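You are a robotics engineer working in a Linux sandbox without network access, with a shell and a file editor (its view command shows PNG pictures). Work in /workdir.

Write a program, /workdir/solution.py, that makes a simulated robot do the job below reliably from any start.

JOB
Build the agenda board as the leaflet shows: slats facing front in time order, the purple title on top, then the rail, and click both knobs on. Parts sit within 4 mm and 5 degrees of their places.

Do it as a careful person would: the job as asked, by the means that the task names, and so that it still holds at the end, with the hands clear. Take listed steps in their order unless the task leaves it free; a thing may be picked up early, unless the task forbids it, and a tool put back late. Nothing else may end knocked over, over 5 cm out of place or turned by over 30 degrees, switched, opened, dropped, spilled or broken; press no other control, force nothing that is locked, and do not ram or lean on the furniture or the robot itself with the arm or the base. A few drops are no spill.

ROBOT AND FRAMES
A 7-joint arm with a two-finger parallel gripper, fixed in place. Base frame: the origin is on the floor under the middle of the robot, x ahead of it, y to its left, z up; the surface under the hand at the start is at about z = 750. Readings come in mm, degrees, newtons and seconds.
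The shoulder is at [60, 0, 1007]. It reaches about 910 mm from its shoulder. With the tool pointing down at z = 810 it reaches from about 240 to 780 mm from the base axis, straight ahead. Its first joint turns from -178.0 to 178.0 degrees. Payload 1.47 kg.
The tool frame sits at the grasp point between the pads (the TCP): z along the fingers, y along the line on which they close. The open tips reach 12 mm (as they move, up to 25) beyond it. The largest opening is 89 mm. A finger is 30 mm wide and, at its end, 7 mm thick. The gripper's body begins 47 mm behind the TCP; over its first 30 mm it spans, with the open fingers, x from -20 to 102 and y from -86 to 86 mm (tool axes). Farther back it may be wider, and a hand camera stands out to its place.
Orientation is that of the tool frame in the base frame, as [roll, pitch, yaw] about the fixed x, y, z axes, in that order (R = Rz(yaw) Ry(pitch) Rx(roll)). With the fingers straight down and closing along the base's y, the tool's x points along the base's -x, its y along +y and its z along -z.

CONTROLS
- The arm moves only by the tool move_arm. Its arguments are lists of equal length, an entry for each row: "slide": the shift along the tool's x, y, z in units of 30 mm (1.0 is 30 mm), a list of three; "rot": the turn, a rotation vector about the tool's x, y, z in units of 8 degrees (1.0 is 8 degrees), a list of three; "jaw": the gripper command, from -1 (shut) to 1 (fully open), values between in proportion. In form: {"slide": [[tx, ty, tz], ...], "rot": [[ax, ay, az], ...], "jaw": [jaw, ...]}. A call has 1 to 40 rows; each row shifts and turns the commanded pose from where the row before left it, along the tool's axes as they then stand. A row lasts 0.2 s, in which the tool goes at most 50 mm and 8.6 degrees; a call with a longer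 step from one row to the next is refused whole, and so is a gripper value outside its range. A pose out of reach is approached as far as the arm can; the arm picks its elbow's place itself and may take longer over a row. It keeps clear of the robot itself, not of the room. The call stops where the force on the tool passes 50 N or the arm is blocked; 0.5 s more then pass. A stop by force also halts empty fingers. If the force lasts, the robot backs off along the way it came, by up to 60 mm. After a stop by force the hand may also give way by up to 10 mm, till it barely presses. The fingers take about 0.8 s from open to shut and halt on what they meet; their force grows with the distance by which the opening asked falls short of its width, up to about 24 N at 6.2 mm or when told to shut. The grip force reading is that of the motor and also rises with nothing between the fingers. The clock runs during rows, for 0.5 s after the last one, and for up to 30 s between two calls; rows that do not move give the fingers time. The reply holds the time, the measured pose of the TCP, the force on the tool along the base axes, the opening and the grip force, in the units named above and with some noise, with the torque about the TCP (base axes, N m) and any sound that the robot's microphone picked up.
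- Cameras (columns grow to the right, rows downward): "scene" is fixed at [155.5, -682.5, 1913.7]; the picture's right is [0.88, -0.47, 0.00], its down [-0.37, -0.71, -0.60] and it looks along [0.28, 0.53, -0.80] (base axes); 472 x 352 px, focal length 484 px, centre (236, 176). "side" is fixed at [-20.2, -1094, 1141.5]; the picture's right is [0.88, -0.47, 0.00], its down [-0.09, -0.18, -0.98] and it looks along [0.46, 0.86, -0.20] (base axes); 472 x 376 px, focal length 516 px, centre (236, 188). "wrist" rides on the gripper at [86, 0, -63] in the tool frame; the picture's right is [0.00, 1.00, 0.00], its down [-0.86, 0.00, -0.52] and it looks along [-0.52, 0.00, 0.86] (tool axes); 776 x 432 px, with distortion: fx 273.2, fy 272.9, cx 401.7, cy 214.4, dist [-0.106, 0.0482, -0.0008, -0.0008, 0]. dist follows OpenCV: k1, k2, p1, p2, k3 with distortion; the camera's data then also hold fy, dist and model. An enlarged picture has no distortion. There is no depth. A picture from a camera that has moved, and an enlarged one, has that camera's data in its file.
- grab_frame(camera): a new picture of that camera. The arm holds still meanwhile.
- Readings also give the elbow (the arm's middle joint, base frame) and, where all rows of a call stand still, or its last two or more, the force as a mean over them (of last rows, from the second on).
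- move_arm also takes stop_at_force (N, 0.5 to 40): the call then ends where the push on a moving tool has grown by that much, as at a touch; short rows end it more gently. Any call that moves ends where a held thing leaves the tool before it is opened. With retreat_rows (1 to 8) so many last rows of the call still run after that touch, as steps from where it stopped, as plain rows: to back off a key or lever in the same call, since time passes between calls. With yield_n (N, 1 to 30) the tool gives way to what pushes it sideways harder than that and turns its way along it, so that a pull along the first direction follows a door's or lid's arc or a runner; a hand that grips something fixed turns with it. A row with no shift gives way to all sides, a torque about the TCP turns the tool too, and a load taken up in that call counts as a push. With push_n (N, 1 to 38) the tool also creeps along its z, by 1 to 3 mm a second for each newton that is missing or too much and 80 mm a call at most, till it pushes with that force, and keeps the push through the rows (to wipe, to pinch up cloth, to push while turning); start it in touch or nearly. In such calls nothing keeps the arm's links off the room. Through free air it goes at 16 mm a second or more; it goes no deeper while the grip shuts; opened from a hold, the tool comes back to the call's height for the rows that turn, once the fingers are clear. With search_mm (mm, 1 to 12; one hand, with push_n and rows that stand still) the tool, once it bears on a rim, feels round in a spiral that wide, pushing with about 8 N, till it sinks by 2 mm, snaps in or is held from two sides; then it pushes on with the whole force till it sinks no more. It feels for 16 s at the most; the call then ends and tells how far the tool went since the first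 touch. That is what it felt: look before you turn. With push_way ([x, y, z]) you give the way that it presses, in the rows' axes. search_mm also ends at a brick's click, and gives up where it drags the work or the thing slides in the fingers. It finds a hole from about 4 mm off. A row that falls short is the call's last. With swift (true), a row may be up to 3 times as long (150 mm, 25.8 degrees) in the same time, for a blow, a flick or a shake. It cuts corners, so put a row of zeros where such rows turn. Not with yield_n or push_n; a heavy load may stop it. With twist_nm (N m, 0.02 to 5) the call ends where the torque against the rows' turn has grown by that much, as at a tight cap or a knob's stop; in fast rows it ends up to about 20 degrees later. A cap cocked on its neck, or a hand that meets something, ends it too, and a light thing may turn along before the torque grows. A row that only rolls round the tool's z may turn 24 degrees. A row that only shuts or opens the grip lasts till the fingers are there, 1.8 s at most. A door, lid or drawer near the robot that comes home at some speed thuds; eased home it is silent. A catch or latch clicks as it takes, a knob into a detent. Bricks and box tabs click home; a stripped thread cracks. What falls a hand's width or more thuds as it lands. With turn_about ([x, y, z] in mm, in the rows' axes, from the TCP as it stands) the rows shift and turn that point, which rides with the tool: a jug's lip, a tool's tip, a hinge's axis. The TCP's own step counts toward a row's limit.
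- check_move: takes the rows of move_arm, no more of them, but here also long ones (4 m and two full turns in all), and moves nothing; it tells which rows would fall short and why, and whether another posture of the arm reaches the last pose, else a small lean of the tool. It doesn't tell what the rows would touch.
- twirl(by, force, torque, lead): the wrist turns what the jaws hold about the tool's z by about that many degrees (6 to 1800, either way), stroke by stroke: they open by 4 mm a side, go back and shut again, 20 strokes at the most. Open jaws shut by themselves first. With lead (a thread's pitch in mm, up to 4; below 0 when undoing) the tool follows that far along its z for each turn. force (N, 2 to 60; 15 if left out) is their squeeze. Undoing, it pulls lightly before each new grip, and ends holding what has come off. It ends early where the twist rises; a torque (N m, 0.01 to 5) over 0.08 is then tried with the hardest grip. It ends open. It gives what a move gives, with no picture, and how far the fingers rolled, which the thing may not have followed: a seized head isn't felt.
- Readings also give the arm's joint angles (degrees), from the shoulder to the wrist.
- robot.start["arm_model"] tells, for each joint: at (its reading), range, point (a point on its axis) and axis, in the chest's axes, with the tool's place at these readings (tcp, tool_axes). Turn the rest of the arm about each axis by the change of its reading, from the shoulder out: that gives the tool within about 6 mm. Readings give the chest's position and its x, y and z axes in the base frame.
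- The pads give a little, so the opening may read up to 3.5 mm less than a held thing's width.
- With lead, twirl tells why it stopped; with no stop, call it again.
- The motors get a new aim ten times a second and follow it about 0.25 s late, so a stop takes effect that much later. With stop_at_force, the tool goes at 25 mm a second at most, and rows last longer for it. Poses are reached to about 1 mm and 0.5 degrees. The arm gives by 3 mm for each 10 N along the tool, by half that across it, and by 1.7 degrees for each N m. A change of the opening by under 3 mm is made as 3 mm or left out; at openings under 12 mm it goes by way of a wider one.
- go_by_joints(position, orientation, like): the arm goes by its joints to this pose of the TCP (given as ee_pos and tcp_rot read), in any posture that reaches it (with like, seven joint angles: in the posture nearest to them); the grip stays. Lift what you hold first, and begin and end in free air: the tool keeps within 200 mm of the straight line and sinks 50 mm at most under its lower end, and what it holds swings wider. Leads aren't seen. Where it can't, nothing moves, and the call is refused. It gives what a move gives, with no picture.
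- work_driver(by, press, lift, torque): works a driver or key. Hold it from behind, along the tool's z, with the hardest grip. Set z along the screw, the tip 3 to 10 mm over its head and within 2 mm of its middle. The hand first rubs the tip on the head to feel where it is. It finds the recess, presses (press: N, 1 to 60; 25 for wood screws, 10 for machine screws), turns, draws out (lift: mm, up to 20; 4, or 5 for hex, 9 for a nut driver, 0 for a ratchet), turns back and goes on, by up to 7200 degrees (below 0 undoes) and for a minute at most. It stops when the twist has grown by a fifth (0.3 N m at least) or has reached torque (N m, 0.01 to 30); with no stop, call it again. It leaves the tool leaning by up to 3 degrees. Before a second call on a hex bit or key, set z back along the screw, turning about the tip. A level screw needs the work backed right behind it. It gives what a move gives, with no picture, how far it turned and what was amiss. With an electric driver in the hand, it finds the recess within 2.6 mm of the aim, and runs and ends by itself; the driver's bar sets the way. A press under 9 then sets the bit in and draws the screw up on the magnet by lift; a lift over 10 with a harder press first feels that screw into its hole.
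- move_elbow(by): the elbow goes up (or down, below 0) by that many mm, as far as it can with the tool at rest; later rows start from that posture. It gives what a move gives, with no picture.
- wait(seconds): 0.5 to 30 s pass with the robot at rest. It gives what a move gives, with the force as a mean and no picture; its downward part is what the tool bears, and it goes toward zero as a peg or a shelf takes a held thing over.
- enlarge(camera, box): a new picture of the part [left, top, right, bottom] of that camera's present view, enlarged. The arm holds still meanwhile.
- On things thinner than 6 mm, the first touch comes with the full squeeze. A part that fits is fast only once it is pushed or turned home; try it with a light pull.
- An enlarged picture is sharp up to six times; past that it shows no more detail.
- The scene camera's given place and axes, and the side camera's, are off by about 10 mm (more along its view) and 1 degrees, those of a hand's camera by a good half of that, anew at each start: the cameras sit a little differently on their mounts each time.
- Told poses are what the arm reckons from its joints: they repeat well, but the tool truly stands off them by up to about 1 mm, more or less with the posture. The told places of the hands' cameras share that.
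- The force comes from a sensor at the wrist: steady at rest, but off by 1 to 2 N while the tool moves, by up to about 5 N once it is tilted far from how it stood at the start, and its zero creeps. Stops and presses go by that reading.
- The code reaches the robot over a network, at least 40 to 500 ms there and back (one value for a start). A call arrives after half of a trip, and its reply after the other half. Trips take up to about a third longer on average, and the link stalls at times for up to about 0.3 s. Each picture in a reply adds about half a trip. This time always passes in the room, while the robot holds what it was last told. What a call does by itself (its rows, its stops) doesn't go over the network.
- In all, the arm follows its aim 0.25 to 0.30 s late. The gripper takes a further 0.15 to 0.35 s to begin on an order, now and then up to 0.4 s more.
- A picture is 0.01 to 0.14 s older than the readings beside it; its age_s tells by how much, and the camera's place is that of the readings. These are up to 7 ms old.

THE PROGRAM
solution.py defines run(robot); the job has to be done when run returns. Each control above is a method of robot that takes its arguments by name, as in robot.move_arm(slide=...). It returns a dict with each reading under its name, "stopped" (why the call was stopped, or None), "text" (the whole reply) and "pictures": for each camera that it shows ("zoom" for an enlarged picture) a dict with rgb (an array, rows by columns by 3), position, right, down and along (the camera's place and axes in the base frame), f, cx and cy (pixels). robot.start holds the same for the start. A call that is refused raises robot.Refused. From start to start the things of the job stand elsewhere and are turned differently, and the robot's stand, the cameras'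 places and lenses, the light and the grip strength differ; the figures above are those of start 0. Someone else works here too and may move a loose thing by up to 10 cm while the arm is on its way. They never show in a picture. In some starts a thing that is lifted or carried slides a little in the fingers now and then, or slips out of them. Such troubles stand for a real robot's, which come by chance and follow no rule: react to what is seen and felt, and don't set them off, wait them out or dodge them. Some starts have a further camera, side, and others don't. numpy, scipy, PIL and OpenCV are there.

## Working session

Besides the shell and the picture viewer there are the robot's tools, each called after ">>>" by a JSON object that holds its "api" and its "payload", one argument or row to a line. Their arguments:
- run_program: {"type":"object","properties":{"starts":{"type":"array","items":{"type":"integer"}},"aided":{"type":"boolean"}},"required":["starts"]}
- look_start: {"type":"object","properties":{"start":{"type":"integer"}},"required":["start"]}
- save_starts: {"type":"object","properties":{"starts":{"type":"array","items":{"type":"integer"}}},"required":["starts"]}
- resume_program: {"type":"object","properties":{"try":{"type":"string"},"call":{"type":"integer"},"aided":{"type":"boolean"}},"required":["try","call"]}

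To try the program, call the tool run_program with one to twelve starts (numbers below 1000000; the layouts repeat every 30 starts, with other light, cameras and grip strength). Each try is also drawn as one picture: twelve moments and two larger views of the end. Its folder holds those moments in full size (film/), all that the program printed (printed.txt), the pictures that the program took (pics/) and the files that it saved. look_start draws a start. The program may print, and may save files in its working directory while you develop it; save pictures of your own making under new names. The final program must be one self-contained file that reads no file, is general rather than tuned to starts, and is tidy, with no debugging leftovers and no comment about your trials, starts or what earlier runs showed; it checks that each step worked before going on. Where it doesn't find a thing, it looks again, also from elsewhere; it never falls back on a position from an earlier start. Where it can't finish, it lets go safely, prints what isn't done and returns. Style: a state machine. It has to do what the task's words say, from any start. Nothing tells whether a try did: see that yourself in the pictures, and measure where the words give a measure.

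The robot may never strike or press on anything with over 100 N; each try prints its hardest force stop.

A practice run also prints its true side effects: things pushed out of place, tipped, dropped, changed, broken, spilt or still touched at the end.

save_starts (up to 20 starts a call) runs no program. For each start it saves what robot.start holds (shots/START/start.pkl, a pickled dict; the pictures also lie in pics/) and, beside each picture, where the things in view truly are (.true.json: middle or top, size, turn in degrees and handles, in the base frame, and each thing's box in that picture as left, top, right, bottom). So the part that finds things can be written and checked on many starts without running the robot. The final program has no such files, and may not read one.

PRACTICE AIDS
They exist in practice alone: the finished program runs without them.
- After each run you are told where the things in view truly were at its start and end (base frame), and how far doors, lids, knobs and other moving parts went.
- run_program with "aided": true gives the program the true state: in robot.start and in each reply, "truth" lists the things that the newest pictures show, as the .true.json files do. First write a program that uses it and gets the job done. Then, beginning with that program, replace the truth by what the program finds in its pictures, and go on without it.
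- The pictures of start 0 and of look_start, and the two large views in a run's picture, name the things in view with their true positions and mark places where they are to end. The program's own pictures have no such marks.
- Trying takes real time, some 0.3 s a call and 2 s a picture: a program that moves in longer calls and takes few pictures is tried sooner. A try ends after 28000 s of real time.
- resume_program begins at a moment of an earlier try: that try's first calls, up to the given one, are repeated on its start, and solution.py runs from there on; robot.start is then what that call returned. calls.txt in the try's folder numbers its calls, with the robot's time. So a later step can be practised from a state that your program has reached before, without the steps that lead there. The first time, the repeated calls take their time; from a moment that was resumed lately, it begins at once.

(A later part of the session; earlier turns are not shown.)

```bash
cd /workdir; sed -n 1,310p src/g_builder.py
```

```text
# ------------------------------------------------------------------------------- builder

class State(enum.Enum):
    SURVEY = enum.auto()
    STUDY = enum.auto()
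    FIND = enum.auto()
    PLAN = enum.auto()
    PICK = enum.auto()
    GAUGE = enum.auto()
    CARRY = enum.auto()
    INSERT = enum.auto()
    RELEASE = enum.auto()
    CHECK = enum.auto()
    SET_DOWN = enum.auto()
    RECOVER = enum.auto()
    FINISH = enum.auto()
    DONE = enum.auto()


@dataclass(eq=False)
class Step:
    name: str
    seat: np.ndarray        # where the part belongs, in the plinth's frame
    done: bool = False

    @property
    def rise(self):
        """The height above the seat from which the part is put in."""
        top = PLINTH_HEIGHT if self.name == "post" else POST_TOP + PIN_HEIGHT
        return top + 9 - self.seat[2, 3]


@dataclass(eq=False)
class Move:
    """One part's way in one grasp."""
    grasp: Grasp
    source: np.ndarray
    direct: bool            # false where the part is only set down to be grasped anew
    place: np.ndarray = None


def leaflet_steps(plinth):
    """The steps in the leaflet's order; of two like parts the farther one comes first."""
    seats = sorted(POST_SEATS, key=lambda seat: -norm((plinth @ seat)[:3, 3] - SHOULDER))
    return [*[Step("post", seat) for seat in seats],
            *[Step(name, level(z=PLINTH_HEIGHT + k * SLAT_HEIGHT)) for k, name in enumerate(SLAT_HUES)],
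            Step("rail", level(z=POST_TOP)),
            *[Step("knob", seat @ level(PIN_X, 0, POST_HEIGHT + RAIL_HEIGHT)) for seat in seats]]


TABLE_BOX = box((0, 1400), (-1000, 1000), (TABLE - 100, TABLE - 4))
LOW_THINGS = raised(TABLE_BOX, 34)
EYE_HEIGHT, SURVEY_HEIGHT, FARTHEST = 1135.0, 1260.0, 900.0
SURVEY_EYES = [((470, -210), (470, 290)), ((560, -330), (400, 30), (560, 400)),
               ((620, -100), (380, -300), (620, 220), (330, 420))]
STUDY_VIEWS = [((0, -190), 40), ((150, 0), -100), ((0, 190), -40), ((-150, 0), 100)]
NEUTRAL = aimed((450, 50, 1150), 0, 20)
REGRASP_COST = 5.0
PATIENCE = 7


class Builder:
    """The state machine. Each state is a method that returns the next state."""

    def __init__(self, robot):
        self.arm = Arm(robot)
        self.steps = leaflet_steps(np.eye(4))
        self.plan_view = self.plinth = None
        self.plinth_seen = False
        self.table_edge = np.inf
        self.leads = {name: [] for name in KINDS}      # where parts are thought to be
        self.loose = {name: [] for name in KINDS}      # measured poses of parts yet to be used
        self.move = None
        self.held = None                               # the part's pose in the tool frame
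        self.clear_height = 0.0                        # where the last descent began
        self.surveys = self.setbacks = 0
        self.troubled = None

    def run(self):
        state = State.SURVEY
        while state is not State.DONE:
            try:
                state = getattr(self, state.name.lower())()
            except (Trouble, self.arm.robot.Refused) as trouble:
                print(f"{state.name}: {trouble}")
                self.troubled, self.setbacks = state, self.setbacks + 1
                state = State.RECOVER if self.setbacks < PATIENCE + 3 else State.FINISH

    # What is known

    @property
    def step(self):
        return next((step for step in self.steps if not step.done), None)

    @property
    def kind(self):
        return KINDS[self.step.name]

    def needed(self, name):
        return sum(step.name == name and not step.done for step in self.steps)

    def built(self, plinth):
        """The boxes of the parts that are in place."""
        return np.concatenate([NOTHING, *[plinth @ step.seat @ KINDS[step.name].shape.boxes
                                          for step in self.steps if step.done]])

    def things(self, besides=None):
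        """The boxes of the board and of the free posts, but for the part at `besides`."""
        if self.plinth is None:
            return NOTHING
        standing = [(KINDS[step.name].shape, self.plinth @ step.seat) for step in self.steps if step.done]
        free = self.needed("post") - (self.held is not None)
        standing += [(POST, at) for at in (self.loose["post"] + self.leads["post"])[:max(free, 0)]]
        return np.concatenate([self.plinth @ PLINTH.boxes, *[
            at @ shape.boxes for shape, at in standing
            if besides is None or difference(at, besides)[0] > 6]])

    def obstacles(self, floor=TABLE_BOX, besides=None):
        wall = box((0, 1400), (min(self.table_edge + 15, 1000), 1400), (0, 2000))
        return np.concatenate([[floor, wall], self.things(besides)])

    def travel(self, goal):
        load = NOTHING if self.held is None else self.held @ self.kind.shape.boxes
        self.arm.travel(goal, self.obstacles(LOW_THINGS), load)

    # Looking

    def view(self, eye, target, turn=0.0):
        """The tool pose for that view, moved away from the wall where it comes too near."""
        tool = self.arm.overlook(eye, target, turn)
        body = body_boxes(tool[None], finger_boxes(FULL_OPENING))[0]
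        leftmost = (body[:, 1, 3] + np.abs(body[:, 1, :3]).sum(axis=1)).max()
        return level(y=min(0.0, self.table_edge - 15 - leftmost)) @ tool

    def look_at(self, shape, at, margin, way):
        """A close picture of the shape from a place with a free view, if possible toward `way`."""
        points, middle = mapped(at, shape.points[::5]), mapped(at, shape.middle)
        distance = 120 if shape is SLAT else 80
        eyes = [middle + distance * toward(way + turn) + (EYE_HEIGHT - middle[2]) * UP
                for turn in (0, 35, -35, 70, -70, 110, -110)]
        others = self.things(besides=at)
        hidden = [behind(others, eye, points).mean() + 0.04 * k for k, eye in enumerate(eyes)]
        self.arm.set_opening(FULL_OPENING)
        self.travel(self.view(eyes[np.argmin(hidden)], middle))
        return self.arm.close_picture(mapped(at, shape.corners), margin)

    def tones_of(self, look):
        """The function that makes things of that look stand out in a picture, if there is one."""
        if look in ("dark", *SLAT_HUES):
            return lambda picture: look_of(picture.rgb, self.plan_view.colour, look)
        return None

    def measure(self, picture, guess, span=(4, 4, 3), turns=(0,)):
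        """The exact pose of the step's part, upright near `guess`; None if it doesn't show."""
        name, kind, others = self.step.name, self.kind, self.things(besides=guess)
        along, sideways, spin = np.minimum(span, kind.doubt)
        at, support = max((locate([picture], kind.shape, guess @ level(yaw=turn),
                                  (along, sideways, 0, 0, 0, spin), (along, sideways, 0.7, 0.2, 0.2, spin),
                                  others, tones=self.tones_of(name)) for turn in turns),
                          key=lambda result: result[1])
        if kind is SLATS:
            look = self.tones_of(name)(picture)
            if Sight(picture, kind.shape, at, others).contrast(inv(picture.camera) @ at, look) < 0.3:
                return None
        return at if support > kind.proof else None

    def examine(self, lead):
        """Looks closely at a lead; the exact pose of the part there, or None."""
        kind = self.kind
        if kind is not SLATS:
            picture = self.look_at(kind.shape, lead, 35, azimuth(lead[:3, 3]) + 180)
            return self.measure(picture, lead, kind.doubt, (0, 180) if kind is POSTS else (0,))
        first = None
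        for _ in range(2):
            picture = self.look_at(SLAT, lead, 45, bearing(-lead[:3, 1]))
            at = self.measure(picture, lead, kind.doubt)
            if at is None:
                break
            if print_contrast(picture, at, 70, SLAT.high[1], (6, 18)) > 0.08:
                return at
            first, lead = at if first is None else first, at @ level(yaw=180)
        return first

    def in_front(self, at, depth=np.inf):
        """Points of the step's part at that pose on the camera's side of the fingers, from the
        farthest one to `depth` mm nearer."""
        points = mapped(at, self.kind.shape.points) - self.arm.tool[:3, 3]
        points = points[points @ toward(heading_of(self.arm.tool)) > -14]
        reach = norm(points, axis=1)
        return points[reach > reach.max() - depth] + self.arm.tool[:3, 3]

    def measure_held(self, also=np.zeros((0, 3)), others=()):
        """Measures how the part sits in the hand: snugly as before, or else slid and tipped.
        Returns the picture of its far end, which takes in the points `also`."""
        arm, kind, name = self.arm, self.kind, self.step.name
        expected, pivot = arm.tool @ self.held, aimed(arm.tool[:3, 3], heading_of(arm.tool), 0)
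        pictures = [arm.close_picture(np.vstack([self.in_front(expected, 26), also]), 7)]
        if kind in (POSTS, RAILS):
            pictures.append(arm.close_picture(self.in_front(expected), 10))
        forward, sink, tip = kind.play
        at, support = locate(pictures, kind.shape, expected, (1.2, 1.2, 0, 0, min(tip, 1.2), 0),
                             (1, 1, forward / 10, 0.2, tip / 6, 0.3), others, pivot, self.tones_of(name))
        if difference(at @ inv(expected) @ pivot, pivot)[0] > 1.9:
            support = 0.0
        if support < 0.8:
            slid = locate(pictures, kind.shape, expected, (forward, 1.2, sink, 0, tip, 0),
                          (forward / 2, 1, 8, 0.2, tip / 2, 0.3), others, pivot, self.tones_of(name))
            if slid[1] > support + 0.12:
                at, support = slid
        if support < 0.45:
            raise Trouble(f"the {name} doesn't show in the hand")
        self.held = inv(arm.tool) @ at
        return pictures[0]

    def barely_held(self):
        """Whether the part has slid so far that the fingers have little left of it."""
        grip = self.move.grasp
        return inv(self.held)[2, 3] - grip.frame[2, 3] > grip.hover - 23

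    def underside(self):
        return mapped(self.arm.tool @ self.held, self.kind.shape.corners)[:, 2].min()

    def keep_height(self, underside):
        """Rises by as much as the held part has sunk below that height."""
        sunk = underside - self.underside()
        if sunk > 3:
            self.arm.rise_to(self.arm.aim[2, 3] + sunk)

    # Finding the things

    def survey(self):
        """Takes wide pictures of the whole table, from other places each time."""
        pictures = []
        self.arm.set_opening(FULL_OPENING)
        for x, y in SURVEY_EYES[self.surveys % len(SURVEY_EYES)]:
            view = self.view(np.array([x, y, SURVEY_HEIGHT]), np.array([x + 110.0, y, TABLE]))
            if self.surveys or pictures:
                self.travel(view)
            else:
                self.arm.unfold(view)
            pictures.append(self.arm.wide_picture())
        self.plan_view = Survey(pictures, self.built(self.plinth))
        self.table_edge = max(self.plan_view.edge, self.table_edge if self.surveys else 0.0)
        self.surveys += 1
        if not self.plinth_seen:
            return State.STUDY
        self.spot_parts()
        return State.FIND

    def spotted(self, look, z, *patch):
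        """The best few patches of that look that the arm can get to."""
        return [at for at in self.plan_view.spot(look, TABLE + z, *patch)
                if norm(at[:2, 3]) < FARTHEST][:3 + (look == "black")]

    def spot_parts(self):
        """Takes leads for the parts that are still needed from the newest survey."""
        for name in filter(self.needed, KINDS):
            if name == "post":
                leads = [block @ level(yaw=turn) @ level(-BLOCK_SOCKET_X, 0, HOLDER_FLOOR)
                         for block in self.spotted("wood", 30, 110, 60, 6, 12) for turn in (0, 180)]
            elif name == "rail":
                leads = [raised(at, REST_HEIGHT) for at in self.spotted("metal", 22, 248, 22, 5, 10)]
            elif name == "knob":
                leads = self.spotted("black", 15, 17, 17, 12, 14)
            else:
                leads = [raised(at, HOLDER_FLOOR) @ level(yaw=180 * (at[:2, 1] @ at[:2, 3] < 0))
                         for at in self.spotted(name, 27, 200, 6, 9, 10)]
            self.leads[name] = self.loose[name] + [
                at for at in leads if (np.abs((inv(self.plinth) @ at)[:2, 3]) > PLINTH.high[:2]).any()]
            self.loose[name] = []

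    def circle_plinth(self, guess):
        """Pictures from all sides with the plinth's pose in each, as far as they show it."""
        pictures, sightings = [], []
        for side, turn in STUDY_VIEWS:
            eye = mapped(guess, (*side, EYE_HEIGHT + 10 - TABLE))
            self.travel(self.view(eye, guess[:3, 3], turn))
            span, spin = (28, 4) if sightings else (42, 20)
            picture = self.arm.close_picture(mapped(guess, PLINTH.corners), span + 7)
            at, support = locate([picture], PLINTH, guess, (span, span, 16, 0, 0, spin),
                                 (20, 20, 12, 1, 1, 12), self.built(guess), tones=self.tones_of("dark"))
            if support < 0.6:
                break
            pictures, sightings = pictures + [picture], sightings + [at]
            guess = mean_level(sightings)
        return pictures, sightings

    def study(self):
        """Measures the plinth, tells its front by the lettering, and calibrates the camera."""
        begun = self.steps[0].done
        for guess in [self.plinth] * begun + self.spotted("dark", 22, 270, 110, 6, 14):
            pictures, sightings = self.circle_plinth(guess)
            if len(pictures) == len(STUDY_VIEWS):
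                mount, plinth, support = calibrate(pictures, sightings, self.built(sightings[0]))
                if support > 0.7:
                    break
        else:
            raise Trouble("the plinth was not found")
        self.arm.mount = mount
        for picture in pictures + self.plan_view.pictures:
            picture.camera = picture.told @ mount
        ways = [plinth, plinth @ level(yaw=180)]
        if begun:
            self.plinth = max(ways, key=lambda way: way[:3, 0] @ self.plinth[:3, 0])
        else:
            self.plinth = max(ways, key=lambda way: max(
                print_contrast(picture, way, 80, PLINTH.high[1], (4, 16)) for picture in pictures))
            self.steps = leaflet_steps(self.plinth)
```

```bash
cd /workdir; sed -n 310,610p src/g_builder.py
```

```text
            self.steps = leaflet_steps(self.plinth)
        self.plinth_seen = True
        self.plan_view = Survey(self.plan_view.pictures, self.built(self.plinth))
        self.spot_parts()
        return State.FIND

    def find(self):
        """Measures the next part; of the posts both, since either may go first."""
        if self.arm.twisted:
            self.travel(NEUTRAL)
            self.arm.unfold(NEUTRAL)
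        name = self.step.name
        leads, loose = self.leads[name], self.loose[name]
        while leads and len(loose) < (self.needed(name) if name == "post" else 1):
            at = self.examine(leads[0])
            leads.pop(0)
            if at is not None and all(difference(at, other)[0] > 15 for other in loose):
                loose.append(at)
        if not loose:
            raise Trouble(f"the {name} was not found")
        return State.PLAN

    # Moving a part

    def placing(self, grip, besides=None):
        """The part's pose in its place that suits the grasp best, and the strain there."""
        return easiest(self.kind, grip, self.plinth @ self.step.seat, self.step.rise,
                       self.obstacles(besides=besides))

    def plan(self):
        """Chooses the part and the grasp, and whether it has to be grasped anew on the way."""
        kind, options = self.kind, []
        for at in self.loose[self.step.name]:
            obstacles = self.obstacles(besides=at)
            clutter = self.plan_view.clutter(at[:3, 3]) if kind is KNOBS else NOTHING
            placing = {grip: self.placing(grip, at)[1] for grip in kind.grasps}
            detour = REGRASP_COST + min(grip.cost + cost for grip, cost in placing.items())
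            for grip in kind.grasps + kind.fetching:
                source, cost = easiest(kind, grip, grip.tipped(at), kind.lift, obstacles, clutter)
                onward = placing.get(grip, np.inf)
                move = Move(grip, source @ inv(grip.tipped(np.eye(4))), onward < detour)
                options.append((grip.cost + cost + min(onward, detour), move))
        cost, self.move = min(options, key=lambda option: option[0])
        if cost == np.inf:
            raise Trouble(f"the {self.step.name} or its place is out of reach")
        return State.PICK

    def pick(self):
        """Makes sure from close by that the part is still there, grips it and lifts it."""
        arm, name, move, grip = self.arm, self.step.name, self.move, self.move.grasp
        arm.set_opening(grip.opening)
        self.travel(raised(grip.tipped(move.source) @ grip.frame, max(grip.hover, self.kind.lift)))
        self.clear_height = arm.aim[2, 3]
        source = self.measure(arm.close_picture(self.in_front(move.source), 10), move.source)
        if source is None:
            raise Trouble(f"the {name} is no longer there")
        goal = grip.tipped(level(*source[:3, 3], bearing(source[:3, 0]))) @ grip.frame
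        if not arm.slide(raised(goal, grip.hover - 2), goal, step=5, stop_at_force=4):
            raise Trouble(f"the fingers touched something beside the {name}")
        arm.set_opening(0)
        if not grip.width - 3.5 < arm.width < grip.width + 1.5:
            raise Trouble(f"the fingers missed the {name}")
        error = inv(arm.tool) @ grip.tipped(source) @ grip.frame
        if not arm.slide(raised(arm.aim, self.kind.lift), step=5, stop_at_force=12):
            raise Trouble(f"the {name} {'slipped out' if arm.empty else 'did not come free'}")
        self.held = pose(error[:3, 3] * (1, 0, 1), turn_of(error) * (0, 1, 0)) @ inv(grip.frame)
        self.loose[name] = [at for at in self.loose[name] if difference(at, source)[0] > 12]
        move.source = source
        return State.GAUGE

    def gauge(self):
        """Looks at the part in the hand, and lifts it further if it has slid down."""
        underside = self.underside()
        self.measure_held()
        self.keep_height(underside)
        return State.CARRY if self.move.direct and not self.barely_held() else State.SET_DOWN

    def carry(self):
        """Takes the part to just above its place, a little aside so that the place shows."""
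        move, grip = self.move, self.move.grasp
        if max(difference(inv(self.held), grip.frame)) > 4:
            grip = replace(grip, frame=inv(self.held))
        move.place, cost = self.placing(grip)
        if cost == np.inf:
            move.direct = False
            return State.SET_DOWN
        goal = raised(move.place, self.step.rise) @ inv(self.held)
        heading, (forward, sideways, up) = heading_of(goal), self.kind.peek
        sideways *= np.sign(toward(heading + 90) @ (SHOULDER - goal[:3, 3]))
        shift = forward * toward(heading) + sideways * toward(heading + 90) + up * UP
        self.travel(within_reach(pose(shift) @ goal))
        self.clear_height = goal[2, 3]
        return State.INSERT

    def align(self):
        """Measures the held part and its place in one picture; returns the place."""
        arm, place, underside = self.arm, self.move.place, self.underside()
        ahead = place[:3, 3] + 20 * toward(heading_of(arm.tool))
        post = min((self.plinth @ seat for seat in POST_SEATS), key=lambda at: norm(at[:2, 3] - ahead[:2]))
        points = mapped(post, box_corners((-12, 12), (-9, 9), (POST_HEIGHT, POST.high[2])))
        landmarks = [(POST, post, 5)]
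        if self.kind is POSTS:
            points = mapped(place, box_corners((-30, 30), (-56, 56), (12,)))
            landmarks = [(PLINTH, self.plinth, 5)]
        elif self.kind is KNOBS:
            landmarks = [(RAIL, raised(self.plinth, POST_TOP), 5), (POST, post, 1.2)]
        picture = self.measure_held(points)
        if self.barely_held():
            raise Trouble(f"the {self.step.name} has slid in the fingers")
        middle, shift = points.mean(axis=0), np.eye(4)
        for shape, anchor, span in landmarks:
            others = [*arm.tool @ self.held @ self.kind.shape.boxes,
                      *shift @ (NOTHING if shape is PLINTH else self.things(besides=anchor))]
            at, support = locate([picture], shape, shift @ anchor, (span, span, 0, 0, 0, 0),
                                 (span, span, span / 7, 0.1, 0.1, span / 10), others, shift @ level(*middle))
            if support < 0.45:
                self.plinth_seen = self.troubled is not State.INSERT
                raise Trouble("the board doesn't show where it was")
            shift = pose(mapped(at @ inv(anchor), middle) - middle)
        self.keep_height(underside)
        return shift @ place

    def insert(self):
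        """Puts the part into its place."""
        place = self.align()
        seated = self.thread_slat(place) if self.kind is SLATS else self.feel_in(place)
        if not seated:
            raise Trouble(f"the {self.step.name} stopped short of its place")
        if self.kind is KNOBS:
            self.click()
        return State.RELEASE

    def approach(self, *goals):
        if not self.arm.slide(*goals, step=5, stop_at_force=4):
            raise Trouble(f"the {self.step.name} was stopped above its place")

    def feel_in(self, place):
        """Lowers the part; if it stops on a rim, tries again a little to each side."""
        arm, above = self.arm, raised(place, self.step.rise - 5) @ inv(self.held)
        self.approach(raised(above, 5), above)
        arm.settle(above, self.held[:3, 3])
        above, aside = arm.aim, 2.2 if self.kind is KNOBS else 1.4
        for turn in (0, 180, 90, 270):
            if self.lower(place):
                return True
            if above[2, 3] - arm.tool[2, 3] > 11:
                return False
            arm.slide(above, pose(aside * toward(heading_of(above) + turn)) @ above, step=5)
        return self.lower(place)

    def thread_slat(self, place):
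        """Dips the end below the camera into its groove, pushes it home there to make room,
        then lets the other end in and lowers the slat."""
        arm = self.arm
        side = np.sign(place[:3, 0] @ toward(heading_of(arm.tool)))
        corner = level(side * SLAT.high[0])
        mouth = raised(place, POST_TOP + TABLE - place[2, 3]) @ corner
        start, dipped, home, flat, threaded = [
            mouth @ level(side * forward, 0, height) @ pitched(side * pitch) @ inv(self.held @ corner)
            for forward, height, pitch in ((-3, 4, 8), (-3, -6, 8), (0, -6, 8), (0.7, -9, 0), (0, -13, 0))]

        def glide(origin, *goals):
            return arm.slide(*arm.aim @ inv(origin) @ goals, step=2, stop_at_force=3.5)

        self.approach(start)
        arm.settle(start, (self.held @ corner)[:3, 3])
        if not glide(start, dipped):
            return False
        glide(dipped, home)
        return glide(home, flat, threaded) and self.lower(place)

    def lower(self, place, beyond=2.0):
        """Lowers the part until it rests; whether it has gone all the way down."""
        arm, seated = self.arm, (place @ inv(self.held))[2, 3]
        for force, allowed in ((5, 2.5), (9, 7)):
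            arm.slide(raised(arm.aim, seated - arm.tool[2, 3] - beyond), step=5, stop_at_force=force)
            if arm.empty:
                raise Trouble(f"the {self.step.name} slipped out")
            if arm.tool[2, 3] - seated < allowed:
                return True
        return False

    def click(self):
        """Presses the knob home, harder if no click is heard."""
        arm = self.arm
        arm.sounds = ""
        for force in (19, 32):
            if arm.slide(raised(arm.aim, -force - 3), step=2, stop_at_force=force):
                arm.slide(raised(arm.aim, arm.tool[2, 3] - arm.aim[2, 3]), step=4)
            if "snap" in arm.sounds:
                return
        raise Trouble("the knob did not click")

    def let_go(self, at, rise):
        """Opens the fingers and rises clear of the part, which is then thought to be at `at`."""
        arm, grip = self.arm, self.move.grasp
        arm.set_opening(grip.opening)
        self.held = None
        self.leads[self.step.name].insert(0, at)
        arm.slide(raised(arm.aim, max(grip.hover, rise)), step=20)

    def release(self):
        """Lets go, once a picture shows that the part has not tipped in the fingers."""
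        arm = self.arm
        if self.kind in (POSTS, RAILS):
            self.measure_held(others=self.things())
            if (arm.tool @ self.held)[2, 2] < np.cos(np.radians(3.5)):
                raise Trouble(f"the {self.step.name} has tipped on its way in")
        self.let_go(self.move.place, self.step.rise)
        return State.CHECK

    def check(self):
        """Looks at the board from the front: the part has to show in its place."""
        step, place = self.step, self.plinth @ self.step.seat
        front = bearing(-self.plinth[:3, 1])
        step.done = any(self.measure(self.look_at(self.kind.shape, place, 15, front + turn), place)
                        is not None for turn in (0, 45, -45))
        self.leads[step.name].pop(0)
        if not step.done:
            raise Trouble(f"the {step.name} is not in its place")
        self.setbacks, self.troubled = 0, None
        return State.FINISH if self.step is None else State.FIND

    def free_spot(self):
        """A bare spot of the table where the held part can stand and be grasped for its place."""
        kind, obstacles = self.kind, self.obstacles()
        grips = [replace(self.move.grasp, frame=inv(self.held)),
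                 min(kind.grasps, key=lambda grip: grip.cost + self.placing(grip)[1])]
        spots = np.array([level(x, y, TABLE, yaw) for x in range(380, 621, 40)
                          for y in range(-360, 361, 40) for yaw in range(0, 360, 30)])
        outline = np.array([mapped(spot, kind.shape.points[::12]) for spot in spots])
        room = self.plan_view.clearance(outline).min(axis=1)
        cost, spot = min(((200 / free + difference(spot, self.plinth)[0] / 300
                           + sum(easiest(kind, grip, spot, kind.lift + 15, obstacles)[1] for grip in grips),
                           spot) for spot, free in zip(spots, room) if free > 25),
                         key=lambda option: option[0], default=(np.inf, None))
        if cost == np.inf:
            raise Trouble("there is no free spot on the table")
        return spot

    def set_down(self):
        """Stands the part on the table, or puts it back if it is still over where it was."""
        arm, place = self.arm, self.move.source
        still_there = norm((arm.tool @ self.held - place)[:2, 3]) < 8 and (
            self.move.direct or self.barely_held())
        if not still_there:
            if self.kind is not RAILS:
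                place = self.free_spot()
            self.travel(raised(place, self.kind.lift + 15) @ inv(self.held))
            self.gauge()
        self.clear_height = arm.aim[2, 3]
        self.approach(raised(place, self.kind.lift) @ inv(self.held))
        if not self.lower(place, beyond=8):
            raise Trouble(f"the {self.step.name} can't be set down there")
        self.let_go(place, 0)
        self.setbacks += 1
        return self.next_try()

    # When something goes wrong

    def next_try(self):
        if self.setbacks > PATIENCE:
            return State.FINISH
        name = self.step.name
        self.leads[name][:0], self.loose[name] = self.loose[name], []
        return State.FIND if self.plinth_seen and self.leads[name] else State.SURVEY

    def recover(self):
        """Draws the hand back and takes the step up again where that makes sense."""
        arm = self.arm
        if self.held is not None and arm.empty:
            at_board = self.troubled in (State.INSERT, State.RELEASE)
            self.let_go(self.move.place if at_board else self.move.source, 0)
            if at_board and self.kind is not KNOBS:
                arm.rise_to(self.clear_height)
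                return State.CHECK
        if self.held is None and self.move is not None:
            arm.set_opening(max(arm.opening, self.move.grasp.opening))
        arm.rise_to(self.clear_height)
        if self.held is None:
            return self.next_try()
        worth_retrying = self.plinth_seen and self.troubled is not State.GAUGE and self.setbacks % 3
        return State.GAUGE if worth_retrying else State.SET_DOWN

    def finish(self):
        """Leaves the hand empty and clear, and tells what is not done."""
        missing = [step.name for step in self.steps if not step.done]
        print("Not done: " + ", ".join(missing) if missing else "The agenda board is built.")
        if self.held is not None:
            with contextlib.suppress(self.arm.robot.Refused):
                self.arm.slide(raised(self.arm.aim, TABLE - self.underside()), step=5, stop_at_force=5)
                self.let_go(self.arm.tool @ self.held, 60)
        return State.DONE


def run(robot):
    Builder(robot).run()
```

```bash
cd /workdir/dev; cat wrap.py; echo ------; cat inject.py; echo ------; cat t11.py; echo -----; cat exp1.py; echo ----; cat rp.py; echo; cat ed.py; ls
```

```text
# ======================= dev instrumentation =======================
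import pickle as _pk, time as _time, traceback as _tb
np.set_printoptions(precision=2, suppress=True, linewidth=200)
_LOG = open('log.txt', 'w', buffering=1)
_N = dict(call=0, loc=0, pic=0, t=0.0, t0=_time.time())
def log(*a): print(*a, file=_LOG)
def _fmt(T): return f'{T[:3,3]} r{Rotation.from_matrix(T[:3,:3]).as_euler("xyz",degrees=True)}'
_SH = {id(v): k for k, v in globals().items() if isinstance(v, Shape)}
def overlay(pic, shape, frames, others=()):
    im = pic.rgb[:, :, ::-1].copy()
    for fr, col in frames:
        s = Sight(pic, shape, fr, others)
        for u, v in pic.project(mapped(inv(pic.camera) @ fr, s.points)) if len(s.points) else ():
            cv2.circle(im, (int(u * 16), int(v * 16)), 14, col, -1, cv2.LINE_AA, 4)
    return im
def _dump(pic):
    d = dict(pic.__dict__); d.pop('tones'); d['rgb'] = cv2.imencode('.png', pic.rgb)[1]; return d
_locate = locate
def locate(pictures, shape, guess, span, sigma, others=(), pivot=None, tones=None):
    t = _time.time(); at, sup = _locate(pictures, shape, guess, span, sigma, others, pivot, tones)
    _N['loc'] += 1; n = f"L{_N['loc']:03d}_{_SH.get(id(shape))}"
    P = pivot if pivot is not None else guess @ pose(shape.middle); d = inv(P) @ at @ inv(guess) @ P
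    log(f'  {n} sup {sup:.2f} d {d[:3,3]} r {turn_of(d)} at {_fmt(at)} {_time.time()-t:.1f}s')
    cv2.imwrite(n + '.jpg', overlay(pictures[0], shape, [(guess, (0, 0, 255)), (at, (0, 255, 0))], others))
    _pk.dump(dict(pics=[_dump(p) for p in pictures], shape=_SH.get(id(shape)), guess=guess, span=span, sigma=sigma, others=others, pivot=pivot,
                  tones=tones is not None, name=_B.step.name if _B.step else None, white=_B.plan_view.colour, at=at, sup=sup), open(n + '.pkl', 'wb'))
    return at, sup
_calibrate = calibrate
def calibrate(*a):
    r = _calibrate(*a); log('  calib', r[0][:3, 3], turn_of(r[0]), _fmt(r[1]), round(r[2], 2)); return r
_con = Sight.contrast
def _con2(*a):
    r = _con(*a); log('  contrast', round(float(r), 2)); return r
Sight.contrast = _con2
_pc = print_contrast
def print_contrast(*a):
    r = _pc(*a); log('  print', round(float(r), 3)); return r
_spot = Survey.spot
def _spot2(self, *a, **k):
    t = _time.time(); r = _spot(self, *a, **k); log('  spot', a[0], ' '.join(f'({p[0,3]:.0f},{p[1,3]:.0f},{bearing(p[:3,0]):.0f})' for p in r[:5]), f'{_time.time()-t:.1f}s'); return r
Survey.spot = _spot2
_route = plan_route
def plan_route(*a, **k):
    t = _time.time(); r = _route(*a, **k)
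    log('  route', None if r is None else [l[-1][:3, 3].round() for l in r], f'{_time.time()-t:.1f}s'); return r
class _Proxy:
    def __init__(s, r): s._r = r; s.start = r.start; s.Refused = r.Refused
    def __getattr__(s, n):
        f = getattr(s._r, n)
        def g(**k):
            r = f(**k); _N['call'] += 1
            if 'ee_pos' in r:
                _N['t'] = r['time']
                log(f"   #{_N['call']} {r['time']} {n[:4]}{len(k.get('slide',()))} {k.get('stop_at_force','')} {r['ee_pos']} {r['tcp_rot']} F{r['contact_force']} w{r['width']} j{[round(j) for j in r['joint angles']]} e{[round(j) for j in r['elbow']]} {r.get('heard','')} {(r['stopped'] or '')[:70]}")
            else:
                p = list(r['pictures'].values())[0]; log(f"   #{_N['call']} {n} {k.get('box','')} {p['rgb'].shape} f{p['f']}")
            for t in (r.get('truth') or ()) if _N.get('truth', 1) else ():
                key = (t['name'], tuple(t['centre']), t.get('yaw'), t.get('tilt'))
                if key not in _SEEN and any(w in t['name'] for w in ('slat', 'post', 'rail', 'knob', 'plinth')): _SEEN.add(key); log('     truth', *key)
            return r
        return g
_SEEN = set()
for _s in State:
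    if hasattr(Builder, _s.name.lower()):
        def _w(f, nm):
            def g(self):
                log(f"== {nm} {self.step.name if self.step else ''} call {_N['call']} real {_time.time()-_N['t0']:.0f}")
                try: r = f(self)
                except Trouble as e: log('!! TROUBLE', nm, e); raise
                if nm == 'SURVEY': _pk.dump([_dump(p) for p in self.plan_view.pictures], open(f'survey{self.surveys}.pkl', 'wb'))
                if nm == 'STUDY': _pk.dump((self.arm.mount, self.plinth, self.plan_view.colour), open('study.pkl', 'wb'))
                if nm == 'PLAN' and self.move: log('  grasp', _fmt(self.move.grasp.frame), 'lean', self.move.grasp.lean, 'direct', self.move.direct)
                return r
            return g
        setattr(Builder, _s.name.lower(), _w(getattr(Builder, _s.name.lower()), _s.name))
def run(robot):
    global _B
    _B = Builder(_Proxy(robot))
    try: _B.run()
    except Exception: log(_tb.format_exc()); print(_tb.format_exc()[-600:])
    log('END real', round(_time.time() - _N['t0']), 'sim', _N['t'])
------

# ======================= dev fault injection: open the jaws during a carry =======================
_RNG = None; _DROP = dict(armed=False, left=None)
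def _choose(rng): return {}
_carry = Builder.carry
def _carry2(self):
    global _RNG
    if _RNG is None:
        _RNG = np.random.default_rng(int(abs(self.plinth[0, 3] * 1000))); _DROP['left'] = _choose(_RNG); log('drops', _DROP['left'])
    i = self.steps.index(self.step)
    _DROP['armed'] = _DROP['left'].get(i, 0) > 0
    if _DROP['armed']: _DROP['left'][i] -= 1
    try: return _carry(self)
    finally: _DROP['armed'] = False
Builder.carry = _carry2
_travel = Arm.travel
def _travel2(self, goal, obstacles, load=NOTHING):
    if not _DROP['armed']: return _travel(self, goal, obstacles, load)
    _DROP['armed'] = False
    legs = plan_route(self.aim, goal, np.concatenate([finger_boxes(self.width), load]), obstacles)
    keys = [p for poses in legs for p in poses[::-2][::-1]]
    rows = [row for a, b in zip([self.aim, *keys], keys) for row in line_between(a, b, 48, 8)]
    k = int(_RNG.integers(2, len(rows) + 1)); rows = np.array(rows[:k])
    steps = inv(np.array([self.aim, *rows[:-1]])) @ rows
    jaw = [-1.0] * k; jaw[-3:] = [2 * (self.width + 9) / FULL_OPENING - 1] * len(jaw[-3:])
    self._note(self.robot.move_arm(slide=(steps[:, :3, 3] / 30).tolist(), rot=[(turn_of(s) / 8).tolist() for s in steps], jaw=jaw))
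    self.aim = rows[-1]; self.follow([self.aim] * 4); self.follow([self.aim] * 4)
    log('DROPPED', _B.step.name, k, _fmt(self.tool @ _B.held))
    raise Trouble("injected drop")
Arm.travel = _travel2
------
# dry run of the state machine with a fake robot and true poses
from core import *
import core, pickle, sys, time
from layouts import layout
np.set_printoptions(precision=0,suppress=True,linewidth=200)
class Fake:
    class Refused(Exception): pass
    def __init__(s,n):
        s.start=pickle.load(open(f'/workdir/shots/{n}/start.pkl','rb')); s.T=aimed(s.start['ee_pos'],180,0); s.w=89; s.worst=99; s.rows=0
        s.T[:3,:3]=Rotation.from_euler('xyz',s.start['tcp_rot'],degrees=True).as_matrix()
    def rep(s): return {'ee_pos':s.T[:3,3],'tcp_rot':Rotation.from_matrix(s.T[:3,:3]).as_euler('xyz',degrees=True),'width':s.w,'elbow':posture(s.T)[1],'joint angles':[0]*7,'stopped':None,'heard':'snap'}
    def move_arm(s,slide,rot,jaw,**k):
        for a,b in zip(slide,rot):
            assert norm(a)*30<=50 and norm(b)*8<=8.6
            s.T=s.T@pose(np.array(a)*30,np.array(b)*8); s.rows+=1
            sp=spare_reach(s.T[None])
            if sp<s.worst and s.b.state!='SURVEY': s.worst=sp; s.where=(s.b.state,s.b.step and s.b.step.name,s.T[:3,3].round(),round(float(stretch(s.T))))
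        s.w=(jaw[-1]+1)/2*89
        if s.w<1: s.w=s.b.move.grasp.width
        return s.rep()
    def go_by_joints(s,position,orientation,like):
        s.T=pose(position); s.T[:3,:3]=Rotation.from_euler('xyz',orientation,degrees=True).as_matrix(); return s.rep()
class PV:
    def __init__(s,pts): s.pts=pts
    def clutter(s,near): return NOTHING
    def clearance(s,p):
        from scipy.spatial import cKDTree
        return cKDTree(s.pts).query(p[...,:2])[0]-5
class B(Builder):
    def survey(s):
        L=s.L; P=lambda n,z:[level(c[0],c[1],z,y) for c,y in L[n]]
        s.plinth=P('agenda plinth',750)[0]; s.plinth_seen=True; s.steps=leaflet_steps(s.plinth)
        s.leads={'post':P('grooved post',756),'rail':P('top rail',764),'knob':P('black knob',750),**{c:P(c+' slat',756) for c in SLAT_HUES}}
        pts=np.vstack([mapped(a,KINDS[n].shape.points) for n,v in s.leads.items() for a in v]+[mapped(s.plinth,PLINTH.points)]+[mapped(a,box_corners((-30,0,30),(-30,0,30),(0,))) for a in s.leads['post']])
        s.plan_view=PV(pts[:,:2]); s.table_edge=max(485,pts[:,1].max()+40)
        s.arm.close_picture=lambda *a:None; s.arm.unfold(NEUTRAL); return State.FIND
    def measure(s,p,g,*a): return g
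    def examine(s,lead): s.look_at(s.kind.shape,lead,35,azimuth(lead[:3,3])+180); return lead
    def measure_held(s,*a,**k): pass
    def align(s): return s.move.place
    def plan(s):
        r=super().plan(); m=s.move; g=m.grasp
        t=np.array([raised(g.tipped(m.source),h)@g.frame for h in (0,s.kind.lift)])
        if not m.direct or spare_reach(t)<6 or g.lean>4: s.notes.append(f"{s.step.name}{'' if m.direct else '*'}(t{np.degrees(np.arccos(-g.frame[2,2])):.0f} o{norm(g.frame[:2,3]):.0f} l{g.lean} sp{spare_reach(t):.0f})")
        return r
    def free_spot(s):
        t=time.time(); r=super().free_spot(); s.notes.append(f'@{r[:2,3]}'); return r
for st in State:
    if st is not State.DONE:
        def w(f,n):
            def g(s): s.state=n; return f(s)
            return g
        setattr(B,st.name.lower(),w(getattr(B,st.name.lower()),st.name))
core.print=lambda *a:b.notes.append('!'+a[0]) if 'built' not in a[0] else None
for n in map(int,sys.argv[1:]) if sys.argv[1:] else range(30):
    t=time.time(); r=Fake(n); b=B(r); r.b=b; b.L=layout(n); b.notes=[]; b.state=''; b.run()
    print(n,f'{time.time()-t:.0f}s',*dict.fromkeys(b.notes),f'worst {r.worst:.0f} {r.where}' if r.worst<-2 else '',flush=True)
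-----
def _choose(rng):
    if rng.random() < 0.0: return {}
    return {i: 1 for i in (2, 4, 6, 8, 9, 10, 11)}
_rec = Builder.recover
def _rec2(self):
    if self.held is not None and self.arm.empty:
        self.held = None; self.arm.set_opening(89); self.step.done = True; self.setbacks = 0
        while self.step and self.steps.index(self.step) in (3, 5, 7): self.step.done = True
        if self.step is None:
            for s in self.steps[2:]: s.done = False
            for _ in range(3): self.survey()
            return State.DONE
        return State.FIND
    return _rec(self)
Builder.recover = _rec2
----
from core import *
import pickle,glob,time
np.set_printoptions(precision=2,suppress=True,linewidth=200)
def undump(d,mount=None):
    p=Picture.__new__(Picture); p.__dict__.update(d); p.rgb=cv2.imdecode(d['rgb'],1)
    p.tones=cv2.GaussianBlur(np.log(p.rgb.astype(np.float32)+25),(0,0),0.8)
    if mount is not None: p.camera=p.told@mount
    return p
def load(run,n,mount=None):
    d=pickle.load(open(glob.glob(f'/workdir/runs/{run:03d}_*/L{n:03d}_*.pkl')[0],'rb')); d['pics']=[undump(p,mount) for p in d['pics']]; return d
def fmt(T): return f'{T[:3,3]} r{Rotation.from_matrix(T[:3,:3]).as_euler("xyz",degrees=True)}'
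def overlay(pic, shape, frames, others=()):
    im = pic.rgb[:, :, ::-1].copy()
    for fr, col in frames:
        s = Sight(pic, shape, fr, others)
        for u, v in pic.project(mapped(inv(pic.camera) @ fr, s.points)) if len(s.points) else ():
            cv2.circle(im, (int(u * 16), int(v * 16)), 14, col, -1, cv2.LINE_AA, 4)
    return im

def sub(f,a,b,n=1):
    f='/workdir/'+(f if '/' in f else 'src/'+{'a':'a_geometry','b':'b_vision','c':'c_survey','d':'d_motion','e':'e_arm','f':'f_grasps','g':'g_builder'}[f]+'.py')
    s=open(f).read(); assert a in s,(f,a); open(f,'w').write(s.replace(a,b) if n==0 else s.replace(a,b,n))
base.py
build.sh
cams.py
core.py
ed.py
exp1.py
exp2.py
inject.py
layouts.py
lg.sh
m1.py
m2.py
meas.py
mont.py
ov.py
reach.py
rp.py
scan.py
slips.py
summ.py
t1.py
t10.py
t11.py
t12.py
t13.py
t14.py
t15.py
t16.py
t17.py
t18.py
t19.py
t2.py
t20.py
t3.py
t4.py
t5.py
t6.py
t7.py
t8.py
t9.py
tile.py
wrap.py
x1.py
zoom.py
```

```bash
cd /workdir/dev && PYTHONPATH=. python3 /tmp/e1.py && echo applied; cat t20.py; ls ../runs | tail -40
```

```text
applied
from rp import *
import re,sys
for f in sorted(glob.glob('/workdir/runs/01[57]_*/log.txt')):
    txt=open(f).read(); i=txt.find('== CHECK purple')
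    if i<0: continue
    n=re.search(r'(L\d+_SLAT)',txt[i:])[1]; d=pickle.load(open(f.replace('log.txt',n+'.pkl'),'rb')); pic=undump(d['pics'][0])
    plinth=pickle.load(open(f.replace('log.txt','study.pkl'),'rb'))[1]
    offs=[];sups=[]
    for seat in POST_SEATS:
        post=plinth@seat; top=post@level(z=POST_HEIGHT)
        others=np.concatenate([plinth@level(z=36+24*k)@SLAT.boxes for k in range(7)])
        at,sup=locate([pic],POST,post,(4,4,0,0,0,0),(3,3,0.01,0.1,0.1,0.5),others,top)
        offs.append((inv(plinth)[:3,:3]@(mapped(at,(0,0,POST_HEIGHT))-top[:3,3]))[:2]); sups.append(round(sup,2))
    tr=[np.array(eval(m[0])) for m in re.findall(r'truth grooved post \((.*)\) (\S+) (\S+)',txt[:txt.find('== FIND rail')])]
    t=[]
    for seat in POST_SEATS:
        c=[x for x in tr if norm(x[:2]-(plinth@seat)[:2,3])<8]
        if c: t.append(mapped(inv(plinth),c[-1])[:2]-seat[:2,3])
    j=txt.find('== INSERT rail'); m=re.search(r'_POST sup \S+ d \[(.*?)\]',txt[j:])
    print(f.split('/')[-2],sups,offs[0],offs[1],'spread',offs[0]-offs[1],'truth2x',2*(t[0]-t[1]) if len(t)==2 else '', 'align',m and m[1])
013_start9
014_start14
014_start15
014_start17
014_start18
014_start19
014_start2
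014_start21
014_start5
014_start8
014_start9
015_start31
015_start33
015_start40
015_start46
015_start50
015_start52
015_start53
015_start54
015_start55
015_start56
015_start57
015_start58
016_start1
016_start10
016_start23
016_start4
017_start60
017_start61
017_start62
017_start63
017_start64
017_start65
017_start66
017_start68
017_start77
017_start78
017_start80
017_start84
018_start0
```

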